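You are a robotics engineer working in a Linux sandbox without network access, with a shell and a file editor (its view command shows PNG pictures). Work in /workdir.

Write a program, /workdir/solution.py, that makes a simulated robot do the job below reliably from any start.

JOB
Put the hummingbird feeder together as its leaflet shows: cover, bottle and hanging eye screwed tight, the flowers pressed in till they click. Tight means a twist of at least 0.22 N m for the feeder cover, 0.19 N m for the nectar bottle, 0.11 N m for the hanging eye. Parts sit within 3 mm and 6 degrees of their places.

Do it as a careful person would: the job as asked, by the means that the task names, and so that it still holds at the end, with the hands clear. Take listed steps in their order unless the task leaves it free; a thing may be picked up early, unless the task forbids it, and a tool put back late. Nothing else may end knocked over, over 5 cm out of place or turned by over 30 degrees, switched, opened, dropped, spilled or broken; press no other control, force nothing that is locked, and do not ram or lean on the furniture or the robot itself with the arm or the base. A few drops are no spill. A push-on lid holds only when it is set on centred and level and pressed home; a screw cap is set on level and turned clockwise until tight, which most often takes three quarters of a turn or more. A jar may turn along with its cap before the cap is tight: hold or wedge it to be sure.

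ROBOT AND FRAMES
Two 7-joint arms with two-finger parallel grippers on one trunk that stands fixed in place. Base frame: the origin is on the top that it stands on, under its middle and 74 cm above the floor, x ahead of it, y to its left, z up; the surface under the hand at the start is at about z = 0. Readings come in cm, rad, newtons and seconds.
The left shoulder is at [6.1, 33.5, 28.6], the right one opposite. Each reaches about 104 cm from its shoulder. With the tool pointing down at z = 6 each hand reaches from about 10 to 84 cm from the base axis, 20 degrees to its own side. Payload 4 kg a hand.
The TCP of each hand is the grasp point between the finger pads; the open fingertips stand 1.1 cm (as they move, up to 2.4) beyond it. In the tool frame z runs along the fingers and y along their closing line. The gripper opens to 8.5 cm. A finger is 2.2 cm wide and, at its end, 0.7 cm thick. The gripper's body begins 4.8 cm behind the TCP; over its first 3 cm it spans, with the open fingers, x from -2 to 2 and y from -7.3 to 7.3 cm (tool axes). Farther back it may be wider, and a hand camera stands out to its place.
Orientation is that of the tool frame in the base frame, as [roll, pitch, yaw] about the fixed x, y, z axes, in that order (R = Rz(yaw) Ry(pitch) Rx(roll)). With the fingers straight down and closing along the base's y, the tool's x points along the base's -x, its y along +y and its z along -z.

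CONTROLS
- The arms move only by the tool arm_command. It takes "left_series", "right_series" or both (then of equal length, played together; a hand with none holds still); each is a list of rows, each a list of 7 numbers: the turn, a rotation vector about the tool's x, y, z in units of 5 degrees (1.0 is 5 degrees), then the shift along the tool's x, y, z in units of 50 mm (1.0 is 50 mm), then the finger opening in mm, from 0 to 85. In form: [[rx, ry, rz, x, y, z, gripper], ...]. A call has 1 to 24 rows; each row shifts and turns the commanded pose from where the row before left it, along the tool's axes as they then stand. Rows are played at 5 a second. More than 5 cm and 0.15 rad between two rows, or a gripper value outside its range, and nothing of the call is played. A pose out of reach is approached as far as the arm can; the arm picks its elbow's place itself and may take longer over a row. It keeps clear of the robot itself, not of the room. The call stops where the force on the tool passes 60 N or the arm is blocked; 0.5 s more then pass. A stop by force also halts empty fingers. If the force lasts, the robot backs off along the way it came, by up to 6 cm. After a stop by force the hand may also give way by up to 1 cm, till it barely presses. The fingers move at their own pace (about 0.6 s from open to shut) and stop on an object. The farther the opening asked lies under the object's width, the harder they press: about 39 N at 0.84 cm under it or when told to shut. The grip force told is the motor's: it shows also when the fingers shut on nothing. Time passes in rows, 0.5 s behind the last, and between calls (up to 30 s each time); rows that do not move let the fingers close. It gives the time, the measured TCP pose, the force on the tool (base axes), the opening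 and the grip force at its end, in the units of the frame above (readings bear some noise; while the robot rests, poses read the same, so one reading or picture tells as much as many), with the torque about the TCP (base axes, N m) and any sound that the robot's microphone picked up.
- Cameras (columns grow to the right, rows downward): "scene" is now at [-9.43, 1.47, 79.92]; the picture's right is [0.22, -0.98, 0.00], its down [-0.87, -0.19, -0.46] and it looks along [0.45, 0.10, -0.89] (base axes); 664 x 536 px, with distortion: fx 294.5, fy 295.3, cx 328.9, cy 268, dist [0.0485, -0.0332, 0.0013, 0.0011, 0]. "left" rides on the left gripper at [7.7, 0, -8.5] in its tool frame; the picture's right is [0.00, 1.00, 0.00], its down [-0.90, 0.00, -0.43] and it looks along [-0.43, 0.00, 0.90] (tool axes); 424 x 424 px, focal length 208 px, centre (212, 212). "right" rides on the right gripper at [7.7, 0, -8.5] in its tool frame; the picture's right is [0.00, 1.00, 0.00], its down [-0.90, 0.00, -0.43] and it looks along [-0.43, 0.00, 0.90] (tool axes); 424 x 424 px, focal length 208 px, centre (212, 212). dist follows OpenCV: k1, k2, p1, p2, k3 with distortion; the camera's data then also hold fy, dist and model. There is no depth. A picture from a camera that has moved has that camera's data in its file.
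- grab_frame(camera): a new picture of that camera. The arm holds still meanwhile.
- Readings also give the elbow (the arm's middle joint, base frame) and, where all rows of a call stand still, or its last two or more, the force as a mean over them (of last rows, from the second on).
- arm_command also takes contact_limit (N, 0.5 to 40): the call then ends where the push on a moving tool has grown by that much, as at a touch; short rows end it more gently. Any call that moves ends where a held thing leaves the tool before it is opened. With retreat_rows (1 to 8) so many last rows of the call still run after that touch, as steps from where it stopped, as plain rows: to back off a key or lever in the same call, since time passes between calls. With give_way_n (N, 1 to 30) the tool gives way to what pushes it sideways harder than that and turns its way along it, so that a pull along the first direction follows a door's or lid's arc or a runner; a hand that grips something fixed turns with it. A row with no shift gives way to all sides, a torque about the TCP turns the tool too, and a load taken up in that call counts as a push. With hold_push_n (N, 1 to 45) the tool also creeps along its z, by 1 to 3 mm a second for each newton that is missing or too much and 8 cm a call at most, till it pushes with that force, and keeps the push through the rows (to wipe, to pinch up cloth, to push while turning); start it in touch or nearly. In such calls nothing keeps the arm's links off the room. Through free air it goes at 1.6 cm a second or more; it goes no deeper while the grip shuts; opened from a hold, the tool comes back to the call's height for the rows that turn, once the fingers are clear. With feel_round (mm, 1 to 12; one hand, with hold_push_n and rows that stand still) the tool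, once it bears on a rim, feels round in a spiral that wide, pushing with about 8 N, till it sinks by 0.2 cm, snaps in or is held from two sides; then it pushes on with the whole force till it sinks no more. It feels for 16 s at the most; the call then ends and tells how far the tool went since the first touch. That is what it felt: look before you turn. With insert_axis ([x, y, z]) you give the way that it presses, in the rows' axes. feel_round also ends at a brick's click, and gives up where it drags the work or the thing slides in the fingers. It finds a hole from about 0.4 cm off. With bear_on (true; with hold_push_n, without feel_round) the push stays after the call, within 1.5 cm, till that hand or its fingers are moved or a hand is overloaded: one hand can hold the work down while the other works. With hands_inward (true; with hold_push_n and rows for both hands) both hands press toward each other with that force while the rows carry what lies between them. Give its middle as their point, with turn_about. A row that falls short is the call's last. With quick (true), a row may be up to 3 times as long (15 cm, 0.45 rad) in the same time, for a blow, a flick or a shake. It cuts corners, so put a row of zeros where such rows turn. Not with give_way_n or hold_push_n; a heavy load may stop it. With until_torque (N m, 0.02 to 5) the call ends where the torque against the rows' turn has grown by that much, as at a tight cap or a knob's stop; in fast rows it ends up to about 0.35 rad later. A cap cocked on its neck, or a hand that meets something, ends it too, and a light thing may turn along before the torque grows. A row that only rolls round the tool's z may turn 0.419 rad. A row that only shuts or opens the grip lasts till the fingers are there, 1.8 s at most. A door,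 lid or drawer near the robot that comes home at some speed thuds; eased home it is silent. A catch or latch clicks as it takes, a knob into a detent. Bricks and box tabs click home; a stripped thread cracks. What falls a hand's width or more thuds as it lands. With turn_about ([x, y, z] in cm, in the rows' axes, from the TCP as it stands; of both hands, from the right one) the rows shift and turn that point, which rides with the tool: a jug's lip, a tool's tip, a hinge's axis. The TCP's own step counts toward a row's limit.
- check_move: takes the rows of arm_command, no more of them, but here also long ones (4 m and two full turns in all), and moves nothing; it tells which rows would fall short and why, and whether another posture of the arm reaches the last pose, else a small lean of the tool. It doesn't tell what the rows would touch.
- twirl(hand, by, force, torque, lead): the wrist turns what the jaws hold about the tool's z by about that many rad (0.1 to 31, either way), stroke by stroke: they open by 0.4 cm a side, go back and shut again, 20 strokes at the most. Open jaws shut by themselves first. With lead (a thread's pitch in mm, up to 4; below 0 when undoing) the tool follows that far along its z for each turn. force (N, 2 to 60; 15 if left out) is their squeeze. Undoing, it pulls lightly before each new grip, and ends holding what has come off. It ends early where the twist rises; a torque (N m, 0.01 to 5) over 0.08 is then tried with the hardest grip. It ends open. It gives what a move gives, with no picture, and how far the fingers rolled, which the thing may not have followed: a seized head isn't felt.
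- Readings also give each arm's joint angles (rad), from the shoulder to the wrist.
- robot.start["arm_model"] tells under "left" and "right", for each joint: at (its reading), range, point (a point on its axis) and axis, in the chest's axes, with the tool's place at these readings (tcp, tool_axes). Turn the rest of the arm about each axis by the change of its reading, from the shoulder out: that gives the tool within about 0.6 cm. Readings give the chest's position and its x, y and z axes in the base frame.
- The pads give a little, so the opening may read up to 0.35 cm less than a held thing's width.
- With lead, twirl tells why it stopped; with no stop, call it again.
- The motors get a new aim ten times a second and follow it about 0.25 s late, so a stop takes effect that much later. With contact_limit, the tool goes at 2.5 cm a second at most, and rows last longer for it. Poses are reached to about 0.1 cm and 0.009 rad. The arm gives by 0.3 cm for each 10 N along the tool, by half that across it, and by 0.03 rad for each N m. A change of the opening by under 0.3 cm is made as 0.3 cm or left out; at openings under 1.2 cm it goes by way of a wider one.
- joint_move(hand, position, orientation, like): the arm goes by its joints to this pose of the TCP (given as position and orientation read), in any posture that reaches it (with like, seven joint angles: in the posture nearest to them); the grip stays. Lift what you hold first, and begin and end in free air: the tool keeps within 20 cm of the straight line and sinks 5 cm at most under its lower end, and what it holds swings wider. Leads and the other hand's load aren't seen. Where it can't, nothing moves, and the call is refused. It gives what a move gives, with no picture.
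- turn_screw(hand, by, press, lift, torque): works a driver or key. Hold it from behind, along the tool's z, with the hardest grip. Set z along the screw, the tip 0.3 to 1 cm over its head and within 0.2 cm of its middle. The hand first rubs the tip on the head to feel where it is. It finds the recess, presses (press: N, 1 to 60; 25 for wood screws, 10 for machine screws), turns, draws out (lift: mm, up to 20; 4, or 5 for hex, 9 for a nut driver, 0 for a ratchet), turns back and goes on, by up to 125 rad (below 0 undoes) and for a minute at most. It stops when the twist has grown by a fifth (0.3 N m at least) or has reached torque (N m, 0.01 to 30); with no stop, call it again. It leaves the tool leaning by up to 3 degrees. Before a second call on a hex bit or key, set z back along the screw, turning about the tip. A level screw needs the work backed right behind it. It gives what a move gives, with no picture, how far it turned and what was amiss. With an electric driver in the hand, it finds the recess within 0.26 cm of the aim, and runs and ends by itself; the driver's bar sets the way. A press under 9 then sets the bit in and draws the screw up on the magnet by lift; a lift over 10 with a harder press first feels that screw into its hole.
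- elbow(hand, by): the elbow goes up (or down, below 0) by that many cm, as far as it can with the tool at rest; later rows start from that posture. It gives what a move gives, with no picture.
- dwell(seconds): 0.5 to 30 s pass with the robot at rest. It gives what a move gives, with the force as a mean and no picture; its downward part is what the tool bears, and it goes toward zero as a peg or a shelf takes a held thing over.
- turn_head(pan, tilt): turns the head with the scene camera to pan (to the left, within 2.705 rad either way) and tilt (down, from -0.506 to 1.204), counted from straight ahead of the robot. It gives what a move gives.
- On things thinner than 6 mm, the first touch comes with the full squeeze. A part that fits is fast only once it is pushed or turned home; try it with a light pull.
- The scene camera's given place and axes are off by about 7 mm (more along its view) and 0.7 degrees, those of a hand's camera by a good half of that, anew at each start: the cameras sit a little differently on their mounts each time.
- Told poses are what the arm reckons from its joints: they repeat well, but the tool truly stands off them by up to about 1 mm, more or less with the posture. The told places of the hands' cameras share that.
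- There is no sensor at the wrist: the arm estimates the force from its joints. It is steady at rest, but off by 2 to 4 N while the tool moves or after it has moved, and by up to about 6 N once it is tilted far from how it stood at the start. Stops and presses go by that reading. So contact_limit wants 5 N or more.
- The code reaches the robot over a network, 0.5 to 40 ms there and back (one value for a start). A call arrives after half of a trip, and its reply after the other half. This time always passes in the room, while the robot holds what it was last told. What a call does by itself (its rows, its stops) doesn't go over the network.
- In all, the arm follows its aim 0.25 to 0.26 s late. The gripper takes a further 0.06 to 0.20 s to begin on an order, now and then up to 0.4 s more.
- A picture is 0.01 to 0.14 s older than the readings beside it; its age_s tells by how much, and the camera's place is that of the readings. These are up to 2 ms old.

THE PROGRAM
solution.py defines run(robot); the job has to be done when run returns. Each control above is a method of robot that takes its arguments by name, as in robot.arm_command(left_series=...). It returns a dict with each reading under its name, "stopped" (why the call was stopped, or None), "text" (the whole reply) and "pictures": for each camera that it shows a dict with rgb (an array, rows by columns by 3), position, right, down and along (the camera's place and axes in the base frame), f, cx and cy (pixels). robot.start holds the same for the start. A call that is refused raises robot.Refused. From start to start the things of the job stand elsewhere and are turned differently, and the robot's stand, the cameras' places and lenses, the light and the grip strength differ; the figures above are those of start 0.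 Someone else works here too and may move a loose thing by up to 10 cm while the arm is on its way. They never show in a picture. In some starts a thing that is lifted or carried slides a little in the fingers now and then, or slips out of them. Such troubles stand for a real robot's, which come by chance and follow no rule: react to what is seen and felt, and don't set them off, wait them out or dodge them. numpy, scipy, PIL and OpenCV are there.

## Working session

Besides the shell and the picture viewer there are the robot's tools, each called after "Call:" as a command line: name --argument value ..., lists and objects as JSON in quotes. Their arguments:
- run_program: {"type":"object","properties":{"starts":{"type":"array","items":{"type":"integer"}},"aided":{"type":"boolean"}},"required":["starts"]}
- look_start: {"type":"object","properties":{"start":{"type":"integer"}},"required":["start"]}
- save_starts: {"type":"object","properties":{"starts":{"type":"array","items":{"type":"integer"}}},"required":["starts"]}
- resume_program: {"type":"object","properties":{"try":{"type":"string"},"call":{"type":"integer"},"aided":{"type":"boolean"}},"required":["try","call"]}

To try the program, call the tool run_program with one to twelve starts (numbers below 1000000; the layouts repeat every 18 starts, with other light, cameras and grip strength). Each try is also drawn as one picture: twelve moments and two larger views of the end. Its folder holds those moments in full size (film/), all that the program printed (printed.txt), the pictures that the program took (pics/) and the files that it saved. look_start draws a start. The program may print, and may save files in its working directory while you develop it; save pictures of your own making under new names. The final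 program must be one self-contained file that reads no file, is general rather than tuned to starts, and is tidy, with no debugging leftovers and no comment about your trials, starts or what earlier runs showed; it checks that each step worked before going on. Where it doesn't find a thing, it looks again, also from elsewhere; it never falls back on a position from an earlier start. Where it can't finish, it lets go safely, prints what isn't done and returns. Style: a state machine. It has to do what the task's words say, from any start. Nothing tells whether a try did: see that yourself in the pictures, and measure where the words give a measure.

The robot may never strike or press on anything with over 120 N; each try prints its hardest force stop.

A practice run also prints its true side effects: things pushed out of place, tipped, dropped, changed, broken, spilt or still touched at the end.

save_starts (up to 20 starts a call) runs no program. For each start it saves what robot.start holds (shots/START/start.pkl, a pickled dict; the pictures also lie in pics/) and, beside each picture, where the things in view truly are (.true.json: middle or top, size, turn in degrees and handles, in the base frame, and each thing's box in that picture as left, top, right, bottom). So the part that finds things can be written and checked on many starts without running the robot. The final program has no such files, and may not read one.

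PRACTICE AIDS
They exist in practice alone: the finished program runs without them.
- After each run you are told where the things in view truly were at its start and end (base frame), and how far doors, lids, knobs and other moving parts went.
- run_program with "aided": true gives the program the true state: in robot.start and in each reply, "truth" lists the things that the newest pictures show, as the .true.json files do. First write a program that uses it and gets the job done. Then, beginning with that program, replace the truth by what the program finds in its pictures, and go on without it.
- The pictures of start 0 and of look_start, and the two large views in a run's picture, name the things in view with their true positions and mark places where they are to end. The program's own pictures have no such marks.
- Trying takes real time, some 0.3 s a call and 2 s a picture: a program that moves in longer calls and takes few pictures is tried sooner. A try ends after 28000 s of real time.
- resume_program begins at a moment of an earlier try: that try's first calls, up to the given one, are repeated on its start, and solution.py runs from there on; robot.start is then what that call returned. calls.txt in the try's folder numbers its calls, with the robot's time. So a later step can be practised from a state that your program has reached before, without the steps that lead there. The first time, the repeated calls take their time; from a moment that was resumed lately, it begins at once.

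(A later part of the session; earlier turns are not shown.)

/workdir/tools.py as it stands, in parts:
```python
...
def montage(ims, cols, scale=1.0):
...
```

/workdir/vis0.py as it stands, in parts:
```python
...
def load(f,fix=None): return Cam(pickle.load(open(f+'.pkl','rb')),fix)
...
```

```bash
cd /workdir; ls; cat src/a_head.py; cat mk.sh last.sh dbg.py mont.py; nproc; free -g
```

```text
dbg.py
e.py
kin0.py
last.sh
lib0.py
lib1.py
mk.sh
mont.py
pics
runs
shots
solution.py
src
start0
t1.py
t2.py
t3.py
t4.py
tmp
tools.py
vis0.py
"""Puts a hummingbird feeder together: ring, cover, five flowers, bottle, ant moat, hanging eye.

Lengths are in cm, angles in rad, forces in N; places are in the robot's base frame.
"""
from dataclasses import dataclass, field, replace

import cv2
import numpy as np
from scipy.ndimage import map_coordinates
from scipy.spatial.transform import Rotation

UP = np.array([0.0, 0.0, 1.0])
TURN = 2 * np.pi
TABLE_TOP = 0.0
BOARD_TOP = 0.9
BOARD_HALF = np.array([17.0, 35.0])


class Setback(Exception):
    """A step did not work out; the state machine looks again and repeats it."""


class Dropped(Setback):
    """The part is no longer between the fingers."""


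# ---------------------------------------------------------------- geometry

def vec(*values):
    return np.array(values, float)


def unit(v):
    return v / np.linalg.norm(v, axis=-1, keepdims=True)


def rot(rotvec):
    return Rotation.from_rotvec(rotvec).as_matrix()


def rotvec(matrix):
    return Rotation.from_matrix(matrix).as_rotvec()


def heading(angle):
    return np.stack([np.cos(angle), np.sin(angle), np.zeros_like(angle)], -1)


def bearing(v):
    return np.arctan2(v[..., 1], v[..., 0])


def wrap(angle, period=TURN):
    return (angle + period / 2) % period - period / 2


def flat_distance(a, b):
    return np.linalg.norm((np.asarray(a) - b)[..., :2], axis=-1)


def tool_axes(azimuth, tilt=0.0):
    """Tool pointing down with its camera toward `azimuth`, then tilted so that the camera rises."""
    return rot(UP * azimuth) @ np.diag([1.0, -1.0, -1.0]) @ rot([0.0, tilt, 0.0])


@dataclass
class Pose:
    p: np.ndarray
    R: np.ndarray

    def __matmul__(self, other):
        return Pose(self.p + self.R @ other.p, self.R @ other.R)

    def inverse(self):
        return Pose(-self.R.T @ self.p, self.R.T)

    def place(self, points):
        return np.asarray(points) @ self.R.T + self.p

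    def moved(self, shift):
        return Pose(self.p + shift, self.R)

    def turned(self, turn, about=None):
        about = self.p if about is None else about
        return Pose(about + rot(turn) @ (self.p - about), rot(turn) @ self.R)

    @property
    def axis(self):
        return self.R[:, 2]

    @property
    def lean(self):
        return np.arccos(np.clip(self.R[2, 2], -1, 1))


def line(start, goal, step=4.0, turn_step=0.13):
    """Poses that lead straight from `start` (left out) to `goal`."""
    turn = rotvec(goal.R @ start.R.T)
    count = int(np.ceil(max(np.linalg.norm(goal.p - start.p) / step, np.linalg.norm(turn) / turn_step, 1)))
    return [Pose(start.p + (goal.p - start.p) * s, rot(turn * s) @ start.R)
            for s in np.arange(1, count + 1) / count]


#!/bin/bash
cat src/a_head.py src/b_motion.py dbg.py $1 > solution.py
#!/bin/bash
d=$(ls -d runs/* | tail -1); echo $d; cut -c1-${1:-260} $d/printed.txt; tail -1 $d/calls.txt
import pickle, time
np.set_printoptions(precision=2,suppress=True,linewidth=170)
def show(a,tag,goal=None):
    l=a.link.last;h=a.side
    extra=[x[:200] for x in l['text'].split('\n') if not x.startswith(('stopped in','t:','left_','right_','chest','head','left joints','right joints','hardest','stops so'))]
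    print(tag,'t',l['t'],a.pose.p,*(['d',a.pose.p-goal.p,'dR',np.degrees(rotvec(a.pose.R@goal.R.T))] if goal else []),'F',l[h+'_ft_force'],'Tz',l[h+'_wrist_torque'][2],'gap',l[h+'_finger_gap'],l[h+'_grip_force'],'q',a.joints,(l['stopped'] or '')[:110],*extra)
def pic(link,c,name=None,*names):
    r=link.call('grab_frame',camera=c); p=r['pictures'][c]
    if name:
        pickle.dump(dict(p,truth=r.get('truth'),reads={k:v for k,v in r.items() if k!='pictures'}),open(name+'.pkl','wb'))
    out=[t for t in r.get('truth') or [] if any(n in t['name'] for n in names)]
    if names: print('   TRUTH',' | '.join(f"{t['name'].split()[-1]} {t['centre']} y{t['yaw']} t{t['tilt']}" for t in out))
    return out
def setup(robot,blocks):
    link=Link(robot)
    if 'arm_model' not in link.last: print('no model',list(link.last))
    L,R=Arm(link,'left',lambda:blocks),Arm(link,'right',lambda:blocks); L.other,R.other=R,L
    for a in (L,R): a.opening=0 if a.reading('grip_force')>8 else min(a.gap,8.5)
    return link,L,R
def room(bx,by):
    return [block((bx,by),.9,(17,35)),block((bx,by+50),11.5,(19,13.5)),block((bx+8,by-47),4.5,(12,11)),block((bx-11.9,by-44),3.3,(4.6,6.5)),block((bx+11.5,by-30),2.4,radius=2.1),block((bx+2.5,by-31),2.5,radius=.3)]+[block((bx+27.7+z/2,by),z+7,(10,22)) for z in (0,7,14,21)]
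import sys,glob,pickle,cv2; from tools import montage
d=sorted(glob.glob('runs/*'))[-1] if sys.argv[1]=='-' else glob.glob('runs/'+sys.argv[1]+'*')[0]
ims=[pickle.load(open(f'{d}/{k}.pkl','rb'))['rgb'][80:360,72:352][::-1,::-1,::-1] for k in sys.argv[2:]]
cv2.imwrite('tmp/a.png',montage(ims,4,1.3))
2
               total        used        free      shared  buff/cache   available
Mem:               3           0           3           0           0           3
Swap:              0           0           0
```

```bash
cd /workdir; cat src/b_motion.py
```

```text
# ---------------------------------------------------------------- the robot's body and the room

def finger_tip(gap):
    """How far the fingertips stand beyond the TCP at this opening."""
    return np.sqrt(5.715 ** 2 - (gap / 2 - 0.55) ** 2) - 3.255


def finger_spheres(gap):
    """Rows of x, y, z, radius in the tool frame that fill the two pads."""
    tip, y = finger_tip(gap), gap / 2
    one = [(x, y + dy, tip, 0.0) for x in (-1.1, 0.0, 1.1) for dy in (0.0, 0.7)]
    one += [(x, y + 0.62, tip - back, 0.62) for x in (-0.5, 0.5) for back in (1.0, 2.0, 3.2)]
    return np.vstack([one, np.array(one) * [1, -1, 1, 1]])


def hand_spheres(gap):
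    """The same for the knuckles, the gripper's body, the cameras and the wrist."""
    side = [(0, gap / 2 + 1.9, finger_tip(gap) - 4.8, 1.3), (0, gap / 4 + 3.3, -6.5, 1.5),
            (0, 2, -6.8, 2), (0, 1.5, -9, 2.5), (-5.2, 1.5, -9.3, 0.9), (-5.2, 1.5, -11, 0.9),
            (8.9, 0.6, -9.3, 0.9), (7, 0.6, -9.2, 0.9), (8.9, 0.6, -11, 0.9), (6.5, 3.3, -15.3, 1.7)]
    middle = [(0, 0, -12, 3.8), (5, 0, -13, 2.5), (0, 0, -17, 4.2), (0, 0, -22, 4.4), (0, 0, -27, 4.8)]
    return np.vstack([side, np.array(side) * [1, -1, 1, 1], middle])


class Chain:
    """Kinematics of one arm; every method takes a batch of postures or poses."""

    def __init__(self, model, origin, axes):
        chest = np.array(axes, float).T
        self.home = np.array(model['at'])
        self.low, self.high = np.array(model['range']).T
        self.points = np.array(model['point']) @ chest.T + origin
        self.axes = unit(np.array(model['axis']) @ chest.T)
        self.skew = np.array([np.cross(np.eye(3), axis) for axis in self.axes])
        self.tool = Pose(chest @ model['tcp'] + origin, chest @ np.array(model['tool_axes']).T)

    def forward(self, q):
        """TCP places, tool axes, and a point on and the direction of every joint's axis."""
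        q = np.atleast_2d(q)
        R, shift = np.tile(np.eye(3), (len(q), 1, 1)), np.zeros((len(q), 3))
        points, axes = np.empty((2, len(q), 7, 3))
        for j, skew in enumerate(self.skew):
            points[:, j], axes[:, j] = R @ self.points[j] + shift, R @ self.axes[j]
            angle = (q[:, j] - self.home[j])[:, None, None]
            R = R @ (np.eye(3) + np.sin(angle) * skew + (1 - np.cos(angle)) * (skew @ skew))
            shift = points[:, j] - R @ self.points[j]
        return R @ self.tool.p + shift, R @ self.tool.R, points, axes

    def step(self, q, p, R, drift=0.0, damping=1e-5):
        """Least change of the joints toward the poses (as the arm itself does it), and the miss before it."""
        tcp, tool, points, axes = self.forward(q)
        miss = np.hstack([(p - tcp) / 100, rotvec(R @ tool.transpose(0, 2, 1))])
        Jt = np.concatenate([np.cross(axes, tcp[:, None] - points) / 100, axes], 2)
        J = Jt.transpose(0, 2, 1)
        drift = np.broadcast_to(drift, q.shape)[..., None]
        change = (Jt @ np.linalg.solve(J @ Jt + damping * np.eye(6), miss[..., None] - J @ drift) + drift)[..., 0]
        return change / np.maximum(1, np.abs(change).max(1, keepdims=True) / 0.4), np.linalg.norm(miss, axis=1)

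    def solve(self, p, R):
        """Postures with the elbow high and the joints off their ends; NaN where a pose is out of reach."""
        q = np.tile(vec(0, 0.6, 0, 1.7, 0, 0.9, 0), (len(p), 1))
        q[:, 0] = bearing(p - 31 * R[:, :, 2] - self.points[0]) * np.sign(self.axes[0, 2])
        for k in range(50):
            drift = np.maximum(self.low + 0.5 - q, 0) - np.maximum(q - self.high + 0.5, 0)
            drift[:, 2] -= 0.3 * q[:, 2]
            change, miss = self.step(q, p, R, drift * (k < 42), 1e-3)
            q = wrap(q + change)
            q[:, 1::2] = np.clip(q[:, 1::2], self.low[1::2], self.high[1::2])
        return np.where(miss[:, None] < 2e-3, q, np.nan)

    def follow(self, q, path):
        """The postures that the arm takes when it runs through `path` from the posture q."""
        q, postures = np.atleast_2d(q), []
        for pose in path:
            for _ in range(3):
                change, miss = self.step(q, pose.p[None], pose.R[None])
                q = q + change
            postures.append(q[0] if miss[0] < 2e-3 else np.full(7, np.nan))
        return np.array(postures)

    def slack(self, q):
        """Least way that a joint has left to its end, or to a stretched elbow or wrist."""
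        ends = np.minimum(q - self.low, self.high - q).min(-1)
        return np.nan_to_num(np.minimum(ends, np.abs(q[..., [3, 5]]).min(-1) - 0.25), nan=-1.0)

    def link_spheres(self, q):
        """Spheres along the upper arm and the forearm, in the base frame."""
        _, _, points, _ = self.forward(q)
        shoulder, elbow, wrist = points[:, 1:2], points[:, 3:4], points[:, 5:6]
        share = np.linspace(0.25, 1, 5)[None, :, None]
        centres = np.hstack([shoulder + (elbow - shoulder) * share, elbow + (wrist - elbow) * share])
        return np.concatenate([centres, np.full(centres.shape[:2] + (1,), 5.3)], 2)


def spheres_at(spheres, p, R):
    """Tool-frame spheres carried to a batch of poses."""
    centres = spheres[:, :3] @ R.transpose(0, 2, 1) + p[:, None]
    return np.concatenate([centres, np.broadcast_to(spheres[:, 3:], centres.shape[:2] + (1,))], 2)


def block(centre, top, half=(0.0, 0.0), radius=0.0):
    """An obstacle that stands on the table: a box with rounded corners, or a cylinder."""
    return (centre[0], centre[1], half[0], half[1], radius, top)


def clearance(spheres, blocks):
    """Least gap between each set of spheres and the blocks or the table."""
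    blocks = np.array(blocks)
    centre, radius = spheres[..., None, :3], spheres[..., None, 3]
    beside = np.linalg.norm(np.maximum(np.abs(centre[..., :2] - blocks[:, :2]) - blocks[:, 2:4], 0), axis=-1)
    beside, above = beside - blocks[:, 4], centre[..., 2] - blocks[:, 5]
    inside = np.where((beside <= 0) & (above < 0), above, 0)
    gap = np.hypot(np.maximum(beside, 0), np.maximum(above, 0)) + inside - radius
    return np.minimum(gap.min(-1), spheres[..., 2] - spheres[..., 3] - TABLE_TOP).min(-1)


class Link:
    """The connection to the robot; keeps the newest readings."""

    def __init__(self, robot):
        self.robot, self.last = robot, robot.start

    def call(self, control, **arguments):
        try:
            reply = getattr(self.robot, control)(**arguments)
        except self.robot.Refused as refusal:
            raise Setback(f'{control} was refused: {refusal}')
        if 'left_position' in reply:
            self.last = reply
        return reply


class Arm:
    """One arm with its gripper. All moves start from the measured pose."""

    def __init__(self, link, side, obstacles):
        start = link.last
        self.link, self.side, self.obstacles = link, side, obstacles
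        self.chain = Chain(start['arm_model'][side], start['chest position'], start['chest axes'])
        self.other = None
        self.opening = 8.5
        self.load = np.empty((0, 4))

    def reading(self, name):
        return np.array(self.link.last[f'{self.side}_{name}'], float)

    @property
    def pose(self):
        return Pose(self.reading('position'), Rotation.from_euler('xyz', self.reading('orientation')).as_matrix())

    @property
    def joints(self):
        return self.reading('joint angles')

    @property
    def gap(self):
        return float(self.reading('finger_gap'))

    # ---- moves

    def play(self, path, **options):
        """Runs through the poses; returns the reply to the last call."""
        rows, before = [], self.pose
        for pose in path:
            step = before.inverse() @ pose
            rows.append([*(np.degrees(rotvec(step.R)) / 5), *(step.p / 5), self.opening * 10])
            before = pose
        for first in range(0, len(rows), 24):
            series = np.round(rows[first:first + 24], 5).tolist()
            reply = self.link.call('arm_command', **{self.side + '_series': series}, **options)
            if reply['stopped']:
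                break
        return reply

    def run(self, path):
        """A move through free air, which has to arrive."""
        reply = self.play(path)
        if len(self.load) and self.gap < 0.15:
            raise Dropped('the part slipped out of the fingers')
        if reply['stopped'] or np.linalg.norm(self.pose.p - path[-1].p) > 1.2:
            raise Setback(f'the {self.side} arm did not arrive: {reply["stopped"]}')

    def go(self, goal, step=3.0):
        self.run(line(self.pose, goal, step))

    def shift(self, by, step=3.0):
        self.go(self.pose.moved(by), step)

    def settle(self, goal, tolerance=0.04):
        """Works off what friction in the joints leaves of the way to a near goal."""
        for _ in range(5):
            miss = goal.inverse() @ self.pose
            if np.linalg.norm(miss.p) < tolerance and np.linalg.norm(rotvec(miss.R)) < 0.012:
                break
            self.go(goal)

    def touch(self, way, force=6.0):
        """Moves slowly until the tool meets something; tells whether it did."""
        here = self.pose
        return bool(self.play(line(here, here.moved(way), 0.3), contact_limit=force)['stopped'])

    def hold_still(self, rows, **options):
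        return self.play([self.pose] * rows, **options)

    def roll_path(self, angle, step=0.3):
        here, count = self.pose, int(np.ceil(abs(angle) / step))
        return [here.turned(here.axis * angle * k / count) for k in range(1, count + 1)]

    def set_opening(self, opening):
        self.opening = opening
        self.hold_still(1)

    # ---- planning

    def free_space(self, q, blocks=None, gap=None, load=None):
        """Per posture, the least clearance; the bulky parts of the arm are given a wider berth."""
        blocks = self.obstacles() if blocks is None else blocks
        gap = max(self.gap, self.opening) if gap is None else gap
        load = self.load if load is None else load
        q = np.nan_to_num(np.atleast_2d(q))
        p, R, _, _ = self.chain.forward(q)
        fingers = spheres_at(np.vstack([finger_spheres(gap), load]), p, R)
        hand, links = spheres_at(hand_spheres(gap), p, R), self.chain.link_spheres(q)
        other_q = self.other.joints
        other_p, other_R, _, _ = self.other.chain.forward(other_q)
        other = np.hstack([spheres_at(hand_spheres(8.5), other_p, other_R), self.other.chain.link_spheres(other_q)])[0]
        body = np.hstack([hand, links])
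        apart = np.linalg.norm(body[:, :, None, :3] - other[:, :3], axis=-1) - body[:, :, None, 3] - other[:, 3]
        trunk = [block(self.other.chain.points[0], 34, radius=5.5), block((0, 0), 80, radius=4)]
        own_base = block(self.chain.points[0], 34, radius=5.2)
        return np.min([clearance(fingers, blocks + trunk + [own_base]),
                       clearance(hand, blocks + trunk + [own_base]) - 0.4,
                       clearance(links, blocks + trunk) - 2, apart.min((1, 2)) - 2], 0)

    def rate(self, poses, blocks, gap, load=None):
        """Postures for the poses, and a cost for each that is infinite where it can't be taken."""
        p, R = np.array([pose.p for pose in poses]), np.array([pose.R for pose in poses])
        q = self.chain.solve(p, R)
        slack, room = self.chain.slack(q), self.free_space(q, blocks, gap, load)
        cost = 2 * np.maximum(0.45 - slack, 0) + 0.3 * np.abs(q[:, 2]) + 2 * np.maximum(0.5 - room, 0)
        return q, np.where((slack > 0.06) & (room > 0.05), cost, np.inf)

    def passable(self, postures, path):
        """Whether a way keeps off the joints' ends and off things, except as near as its ends lie."""
        if self.chain.slack(postures).min() < min(0.04, self.chain.slack(postures[0]) - 0.01):
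            return False
        room, p = self.free_space(postures), np.array([pose.p for pose in path])
        from_start, from_end = np.linalg.norm(p - p[0], axis=1), np.linalg.norm(p - p[-1], axis=1)
        needed = np.minimum(1.5, np.minimum(room[0] + 0.25 * from_start, room[-1] + 0.25 * from_end) - 0.2)
        return bool((room >= needed).all())

    def swing(self, start, goal, twist):
        """Poses on an arc round the shoulder, along which the tool twists by about `twist` round the vertical."""
        quaternion = Rotation.from_matrix(goal.R @ start.R.T).as_quat()
        twist += wrap(2 * np.arctan2(quaternion[2], quaternion[3]) - twist)
        rest = rotvec(rot(-UP * twist) @ goal.R @ start.R.T)
        base = self.chain.points[0] * [1, 1, 0]
        a, b = start.p - base, goal.p - base
        sweep, radii = wrap(bearing(b) - bearing(a)), (np.hypot(*a[:2]), np.hypot(*b[:2]))
        length = np.linalg.norm([sweep * max(radii), radii[1] - radii[0], b[2] - a[2]])
        count = int(np.ceil(max(length / 3.5, np.hypot(twist, np.linalg.norm(rest) * 1.2) / 0.135, 1)))
        return [Pose(base + heading(bearing(a) + sweep * s) * np.interp(s, (0, 1), radii) + UP * (a + (b - a) * s),
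                     rot(UP * twist * s) @ rot(rest * s) @ start.R) for s in np.arange(1, count + 1) / count]

    def travel(self, goal, posture=None):
        """Goes to the goal over the lowest free way and arrives in about the given posture."""
        posture = self.chain.solve(goal.p[None], goal.R[None])[0] if posture is None else posture
        if np.isnan(posture).any():
            raise Setback(f'the {self.side} arm does not reach there')
        start, q = self.pose, self.joints
        tools = self.chain.forward(np.linspace(q, posture, 30))[1]
        twist = rotvec(tools[1:] @ tools[:-1].transpose(0, 2, 1))[:, 2].sum()
        lowest = max(start.p[2], goal.p[2])
        ways = [(start.moved(UP * max(z - start.p[2], 0)), goal.moved(UP * max(z - goal.p[2], 0)))
                for z in (0, lowest, lowest + 3, lowest + 7, lowest + 12, lowest + 18, lowest + 26)]
        for top, over in ways:
            path = self.climb(start, top) + self.swing(top, over, twist) + self.climb(over, goal)
            postures = self.chain.follow(q, path)
            if (np.abs(postures[-1] - posture).max() < 0.9 and self.passable(np.vstack([q, postures]), [start] + path)
                    and self.chain.slack(postures[-1]) > min(0.25, self.chain.slack(posture) - 0.05)):
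                return self.run(path)
        for top, over in ways:
            rise, descent = self.climb(start, top), self.climb(over, goal)
            rising = np.vstack([q, self.chain.follow(q, rise).reshape(-1, 7)])
            sinking = np.vstack([posture, self.chain.follow(posture, self.climb(goal, over)).reshape(-1, 7)])[::-1]
            postures = np.vstack([rising, np.linspace(rising[-1], sinking[0], 25), sinking])
            if not np.isnan(postures).any() and self.passable(
                    postures, [Pose(*pose) for pose in zip(*self.chain.forward(postures)[:2])]):
                if rise:
                    self.run(rise)
                self.link.call('joint_move', hand=self.side, position=over.p.tolist(), like=sinking[0].tolist(),
                               orientation=Rotation.from_matrix(over.R).as_euler('xyz').tolist())
                if np.linalg.norm(self.pose.p - over.p) > 1.2:
                    raise Setback(f'the {self.side} arm did not arrive')
                return self.run(descent or [goal])
        raise Setback(f'no free way for the {self.side} arm')

    @staticmethod
    def climb(start, goal):
        return line(start, goal, 3.0) if np.linalg.norm(goal.p - start.p) > 0.01 else []
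```

```bash
cd /workdir; cat e.py; cat vis0.py tools.py; ls runs/022_start0; python3 -c "
import pickle
d=pickle.load(open('runs/022_start0/'+sorted(__import__('os').listdir('runs/022_start0'))[0],'rb'))
print(d.keys()); print(d['truth'])"
```

```text
def run(robot):
    T={}
    def note(tr):
        for t in tr:
            if 'flower' in t['name']:
                if not any('flower' in k and flat_distance(vec(*v['centre']),vec(*t['centre']))<1 for k,v in T.items()): T['flower%d'%len(T)]=t
            else: T[t['name'].split()[-1]]=t
    note(robot.start['truth']); bx,by=T['board']['centre'][:2]
    B=room(bx,by)+[block(T['bottle']['centre'],T['bottle']['foot_top_z'][1],radius=3 if T['bottle']['tilt']<20 else 9),block((bx,by),4.4,(19,35))]
    link,L,R=setup(robot,B); n=[0]
    def shot(a,name):
        pic(link,a.side,'%02d_%s'%(n[0],name)); n[0]+=1; note(link.last['truth'])
    def park(a):
        s=1 if a is L else -1; a.travel(Pose(vec(23,58*s,32),tool_axes(np.pi+.3*s)))
    def view(a,target,d,tilts,az,name,az_w=1.5):
        ps=[]; pen=[]
        for t in tilts:
            for b in np.arange(16)*TURN/16:
                Rm=tool_axes(b,t); ps.append(Pose(target-Rm@vec(1,0,d),Rm)); pen.append(abs(t)*2+(0 if az is None else az_w*abs(wrap(b-az))))
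        q,c=a.rate(ps,B,8.5); c=c+pen+0.3*np.nan_to_num(np.abs(q-a.joints).max(1)); k=c.argmin()
        if not np.isfinite(c[k]): print('no view',name); return
        try: a.travel(ps[k],q[k]); shot(a,name)
        except Setback as e: print(name,e)
        return bearing(ps[k].R[:,0])
    c=lambda k:vec(*T[k]['centre'])
    park(R)
    for a,ys in ((L,(40,18)),(R,(-16,6))):
        for y in ys: a.travel(Pose(vec(39,y,27),tool_axes(np.pi))); shot(a,'survey')
        for az,d in ((np.pi,14),(np.pi+1.5,9),(np.pi-1.5,9)): view(a,c('basin'),d,[0],az,'basin')
        names=['ring']+sorted([k for k in T if 'flower' in k],key=lambda k:-T[k]['tilt']-c(k)[1]*.1+c(k)[2]*5)[:2] if a is L else ['cover','moat','eye','bottle']
        for k in names:
            tg=c(k); d=9
            if k=='bottle' and T[k]['tilt']<20: tg=tg+UP*4; 
            elif k in('bottle','ring','cover'): d=12
            az=view(a,tg,d,[0,.3,-.3,.6,-.6,.8,-.8],None,k)
            if az is not None:
                if k in ('eye','bottle'): view(a,tg,d-2,[0,.3,-.3],az+1.5,k)
                else:
                    try: a.shift(a.pose.axis*2.5); shot(a,k)
                    except Setback as e: print(k,e)
        if a is L: park(a)
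import numpy as np, cv2, pickle
from scipy.spatial.transform import Rotation as Rot
from scipy.optimize import least_squares
from scipy.ndimage import map_coordinates
class Cam:
    def __init__(s,p,fix=None):
        s.rgb=p['rgb']; s.p0=np.array(p['position'],float); A=np.stack([p['right'],p['down'],p['along']],1)
        u,_,v=np.linalg.svd(A); s.A0=u@v; s.f=p['f']; s.c=np.array([p['cx'],p['cy']]); s.set(np.zeros(6) if fix is None else fix)
    def set(s,x):
        s.p=s.p0+s.A0@x[:3]; s.A=s.A0@Rot.from_rotvec(x[3:6]).as_matrix()
    def proj(s,P):
        q=(np.asarray(P,float)-s.p)@s.A
        return q[...,:2]/q[...,2:]*s.f+s.c
    def ray(s,uv):
        uv=np.asarray(uv,float); q=np.concatenate([(uv-s.c)/s.f,np.ones(uv.shape[:-1]+(1,))],-1); return q@s.A.T
    def hit(s,uv,z):
        d=s.ray(uv); return s.p+d*((z-s.p[2])/d[...,2:])
def circ(c,r,n=90):
    a=np.arange(n)*2*np.pi/n
    return np.array(c)+r*np.stack([np.cos(a),np.sin(a),0*a],1)
def load(f,fix=None): return Cam(pickle.load(open(f+'.pkl','rb')),fix)
def overlay(cam,curves,centre,half,scale,gamma=0.7):
    u,v=cam.proj(centre); u0=int(u-half); v0=int(v-half)
    M=np.array([[scale,0,-u0*scale],[0,scale,-v0*scale]],float)
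    im=cv2.warpAffine(cam.rgb[:,:,::-1],M,(int(2*half*scale),)*2,flags=cv2.INTER_CUBIC)
    im=(255*(im/255.)**gamma).astype(np.uint8)
    for k,P in enumerate(curves):
        q=(cam.proj(P)-[u0,v0])*scale
        for a in q: cv2.circle(im,(int(a[0]*8),int(a[1]*8)),6,[(0,255,255),(255,255,0),(255,255,255),(255,0,255),(0,255,0)][k%5],-1,cv2.LINE_AA,3)
    return im[::-1,::-1].copy()
import cv2, numpy as np, json, pickle
def montage(ims, cols, scale=1.0):
    ims=[cv2.resize(i,None,fx=scale,fy=scale,interpolation=cv2.INTER_CUBIC if scale>1 else cv2.INTER_AREA) for i in ims]
    h=max(i.shape[0] for i in ims); w=max(i.shape[1] for i in ims)
    rows=(len(ims)+cols-1)//cols
    M=np.zeros((rows*h,cols*w,3),np.uint8)
    for k,i in enumerate(ims):
        r,c=divmod(k,cols); M[r*h:r*h+i.shape[0],c*w:c*w+i.shape[1]]=i
    return M
00_survey.pkl
01_survey.pkl
02_basin.pkl
03_basin.pkl
04_basin.pkl
05_ring.pkl
06_ring.pkl
07_flower4.pkl
08_flower4.pkl
09_flower6.pkl
10_flower6.pkl
11_survey.pkl
12_survey.pkl
13_basin.pkl
14_basin.pkl
15_basin.pkl
16_cover.pkl
17_cover.pkl
18_moat.pkl
19_moat.pkl
20_eye.pkl
21_eye.pkl
22_bottle.pkl
23_bottle.pkl
calls.txt
film
film.png
pics
printed.txt
solution.py
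dict_keys(['position', 'right', 'down', 'along', 'f', 'cx', 'cy', 'age_s', 'rgb', 'truth', 'reads'])
[{'name': 'perch ring', 'centre': [42.5, 44.5, 1.4], 'size': [17.0, 17.0, 1.0], 'yaw': -90.0, 'tilt': 0, 'foot_top_z': [0.9, 1.9]}, {'name': 'ant moat', 'centre': [47.3, -1.5, 2.0], 'size': [5.4, 5.4, 2.2], 'yaw': 89.0, 'tilt': 0, 'foot_top_z': [0.9, 3.1]}, {'name': 'feeder cover', 'centre': [16.9, -7.0, 2.4], 'size': [12.5, 12.5, 3.4], 'yaw': 166.0, 'tilt': 6, 'foot_top_z': [-0.2, 4.9]}, {'name': 'feeding flower', 'centre': [22.2, 33.2, 2.1], 'size': [2.5, 2.3, 2.4], 'yaw': -132.0, 'tilt': 0, 'foot_top_z': [0.9, 3.3]}, {'name': 'feeding flower', 'centre': [18.4, 26.5, 1.2], 'size': [2.5, 2.3, 2.4], 'yaw': 133.0, 'tilt': 0, 'foot_top_z': [0.0, 2.4]}, {'name': 'feeding flower', 'centre': [25.8, 7.5, 2.1], 'size': [2.5, 2.3, 2.4], 'yaw': -103.0, 'tilt': 0, 'foot_top_z': [0.9, 3.3]}, {'name': 'feeding flower', 'centre': [22.7, 38.8, 2.1], 'size': [2.5, 2.3, 2.4], 'yaw': 60.0, 'tilt': 0, 'foot_top_z': [0.9, 3.3]}, {'name': 'nectar bottle', 'centre': [47.4, -9.0, 9.3], 'size': [5.8, 5.8, 16.7], 'yaw': -90.0, 'tilt': 0, 'foot_top_z': [0.9, 17.6]}, {'name': 'hanging eye', 'centre': [33.9, 2.9, 1.6], 'size': [3.2, 1.6, 4.8], 'yaw': 44.0, 'tilt': 101, 'foot_top_z': [0.3, 2.9]}, {'name': 'nectar basin', 'centre': [31.4, 23.5, 2.6], 'size': [12.6, 12.6, 3.4], 'yaw': -90.0, 'tilt': 0, 'foot_top_z': [0.9, 4.3]}, {'name': 'teal board', 'centre': [35.9, 21.0, 1.3], 'size': [70.0, 34.0, 2.5], 'yaw': -90.0, 'tilt': 0, 'foot_top_z': [0.0, 2.5]}, {'name': 'hummingbird feeder leaflet', 'centre': [63.3, 21.0, 13.3], 'size': [42.0, 19.3, 26.5], 'yaw': -90.0, 'tilt': 0, 'foot_top_z': [0.0, 26.5]}, {'name': 'orange t-shirt', 'centre': [41.9, 68.2, 3.8], 'corners': [[38.1, 59.3, 0.7], [52.1, 67.9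, 4.4], [38.1, 78.6, 0.8], [31.2, 70.0, 0.8]], 'top_z': 11.0, 'own_corners': [[40.4, 66.2, 0.5], [41.2, 71.3, 0.6], [38.4, 76.6, 0.5], [47.0, 63.6, 0.5]], 'lies_open': 0.18, 'neck': [41.5, 70.8, 7.4]}, {'name': 'dryer ball', 'centre': [24.7, 64.5, 3.2], 'size': [5.6, 5.6, 5.6], 'yaw': -90.0, 'tilt': 0, 'foot_top_z': [0.4, 6.0]}, {'name': 'wash basket', 'centre': [36.9, 69.0, 2.8], 'size': [22.6, 35.0, 5.5], 'yaw': -90.0, 'tilt': 0, 'foot_top_z': [0.0, 5.5]}]
```

```bash
cd /workdir; cat > m2.py <<'E'
import sys,glob,pickle,cv2,numpy as np; from tools import montage
# usage: m2.py cols scale pattern...
cols=int(sys.argv[1]); sc=float(sys.argv[2]); fs=[f for p in sys.argv[3:] for f in sorted(glob.glob('runs/'+p+'.pkl'))]
ims=[]
for f in fs:
    im=np.ascontiguousarray(pickle.load(open(f,'rb'))['rgb'][::-1,::-1,::-1])
    cv2.putText(im,f.split('start')[1][:-4],(4,16),0,.55,(255,255,255),1); ims.append(im)
cv2.imwrite('tmp/a.png',montage(ims,cols,sc))
E
python3 m2.py 4 0.9 '022_start0/*survey' '022_start1/*survey' '022_start11/*survey'
```

```text
(no output)
```

View /workdir/tmp/a.png

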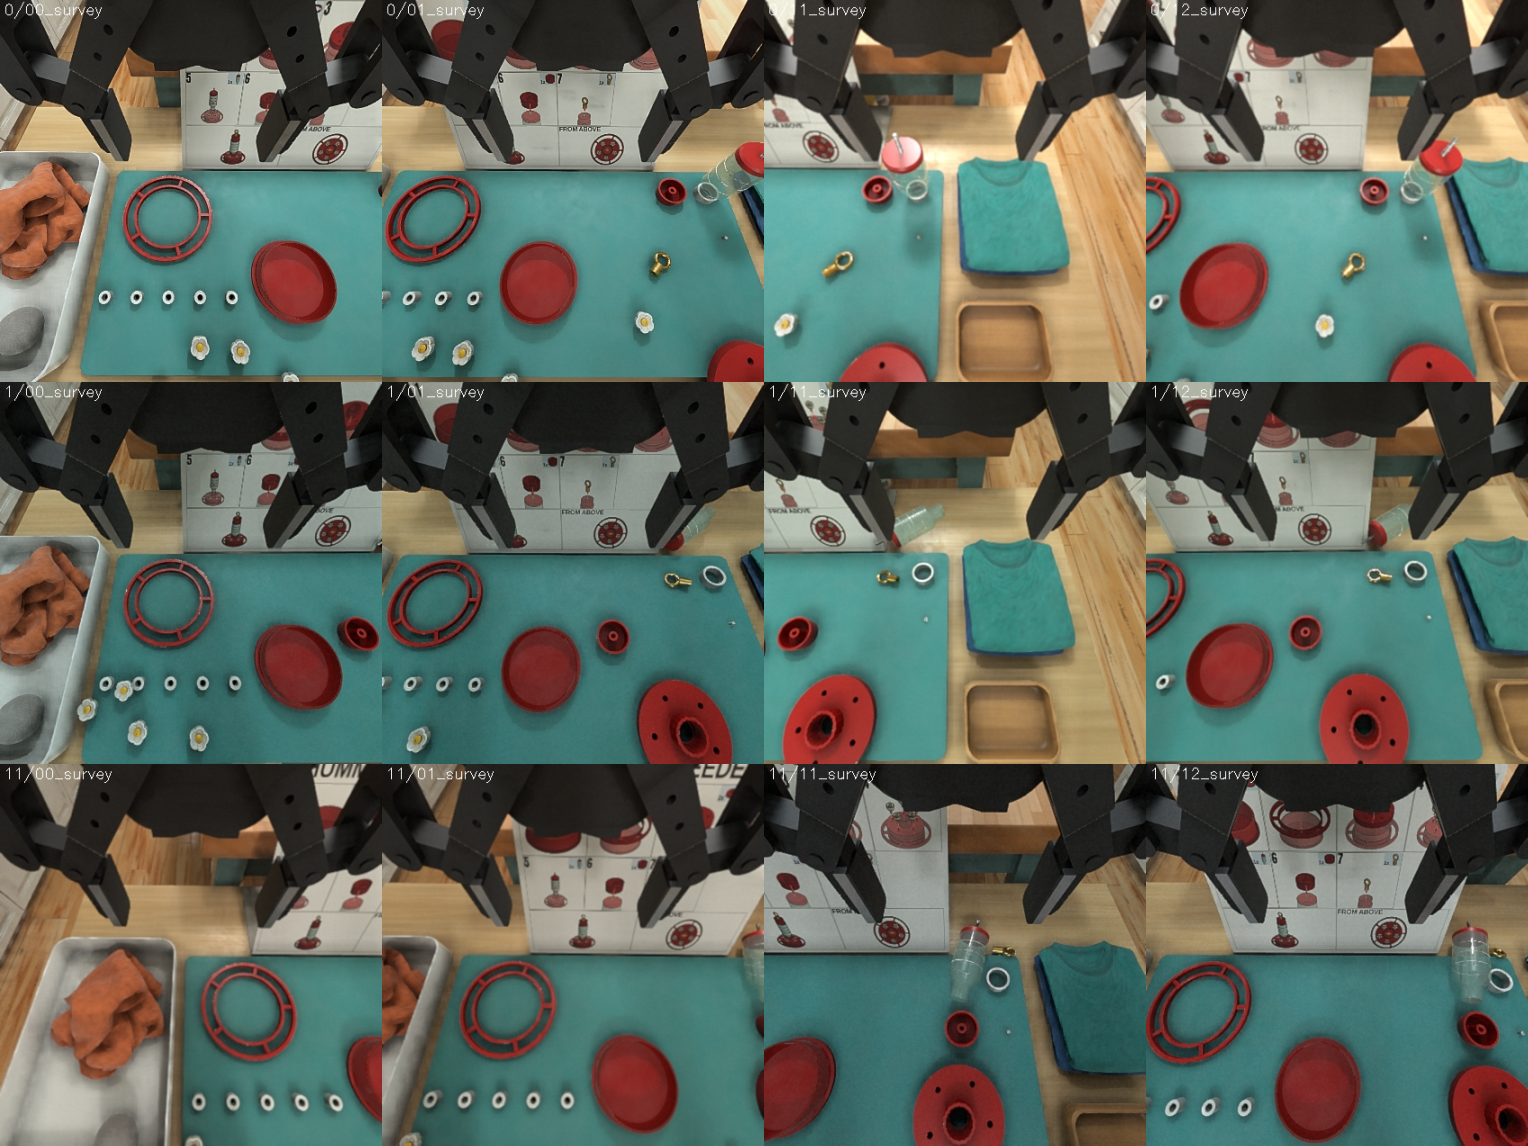

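```bash
cd /workdir; python3 m2.py 5 0.72 '022_start0/*[r]g' '022_start0/0[79]_fl*' '022_start0/16*' '022_start0/18*' '022_start0/20*' '022_start1/*bottle' '022_start11/*bottle' '022_start11/*eye' '022_start8/0[79]*' '022_start11/0[79]*' '022_start15/*eye' '022_start17/*bottle' '022_start3/*bottle'
```

```text
(no output)
```

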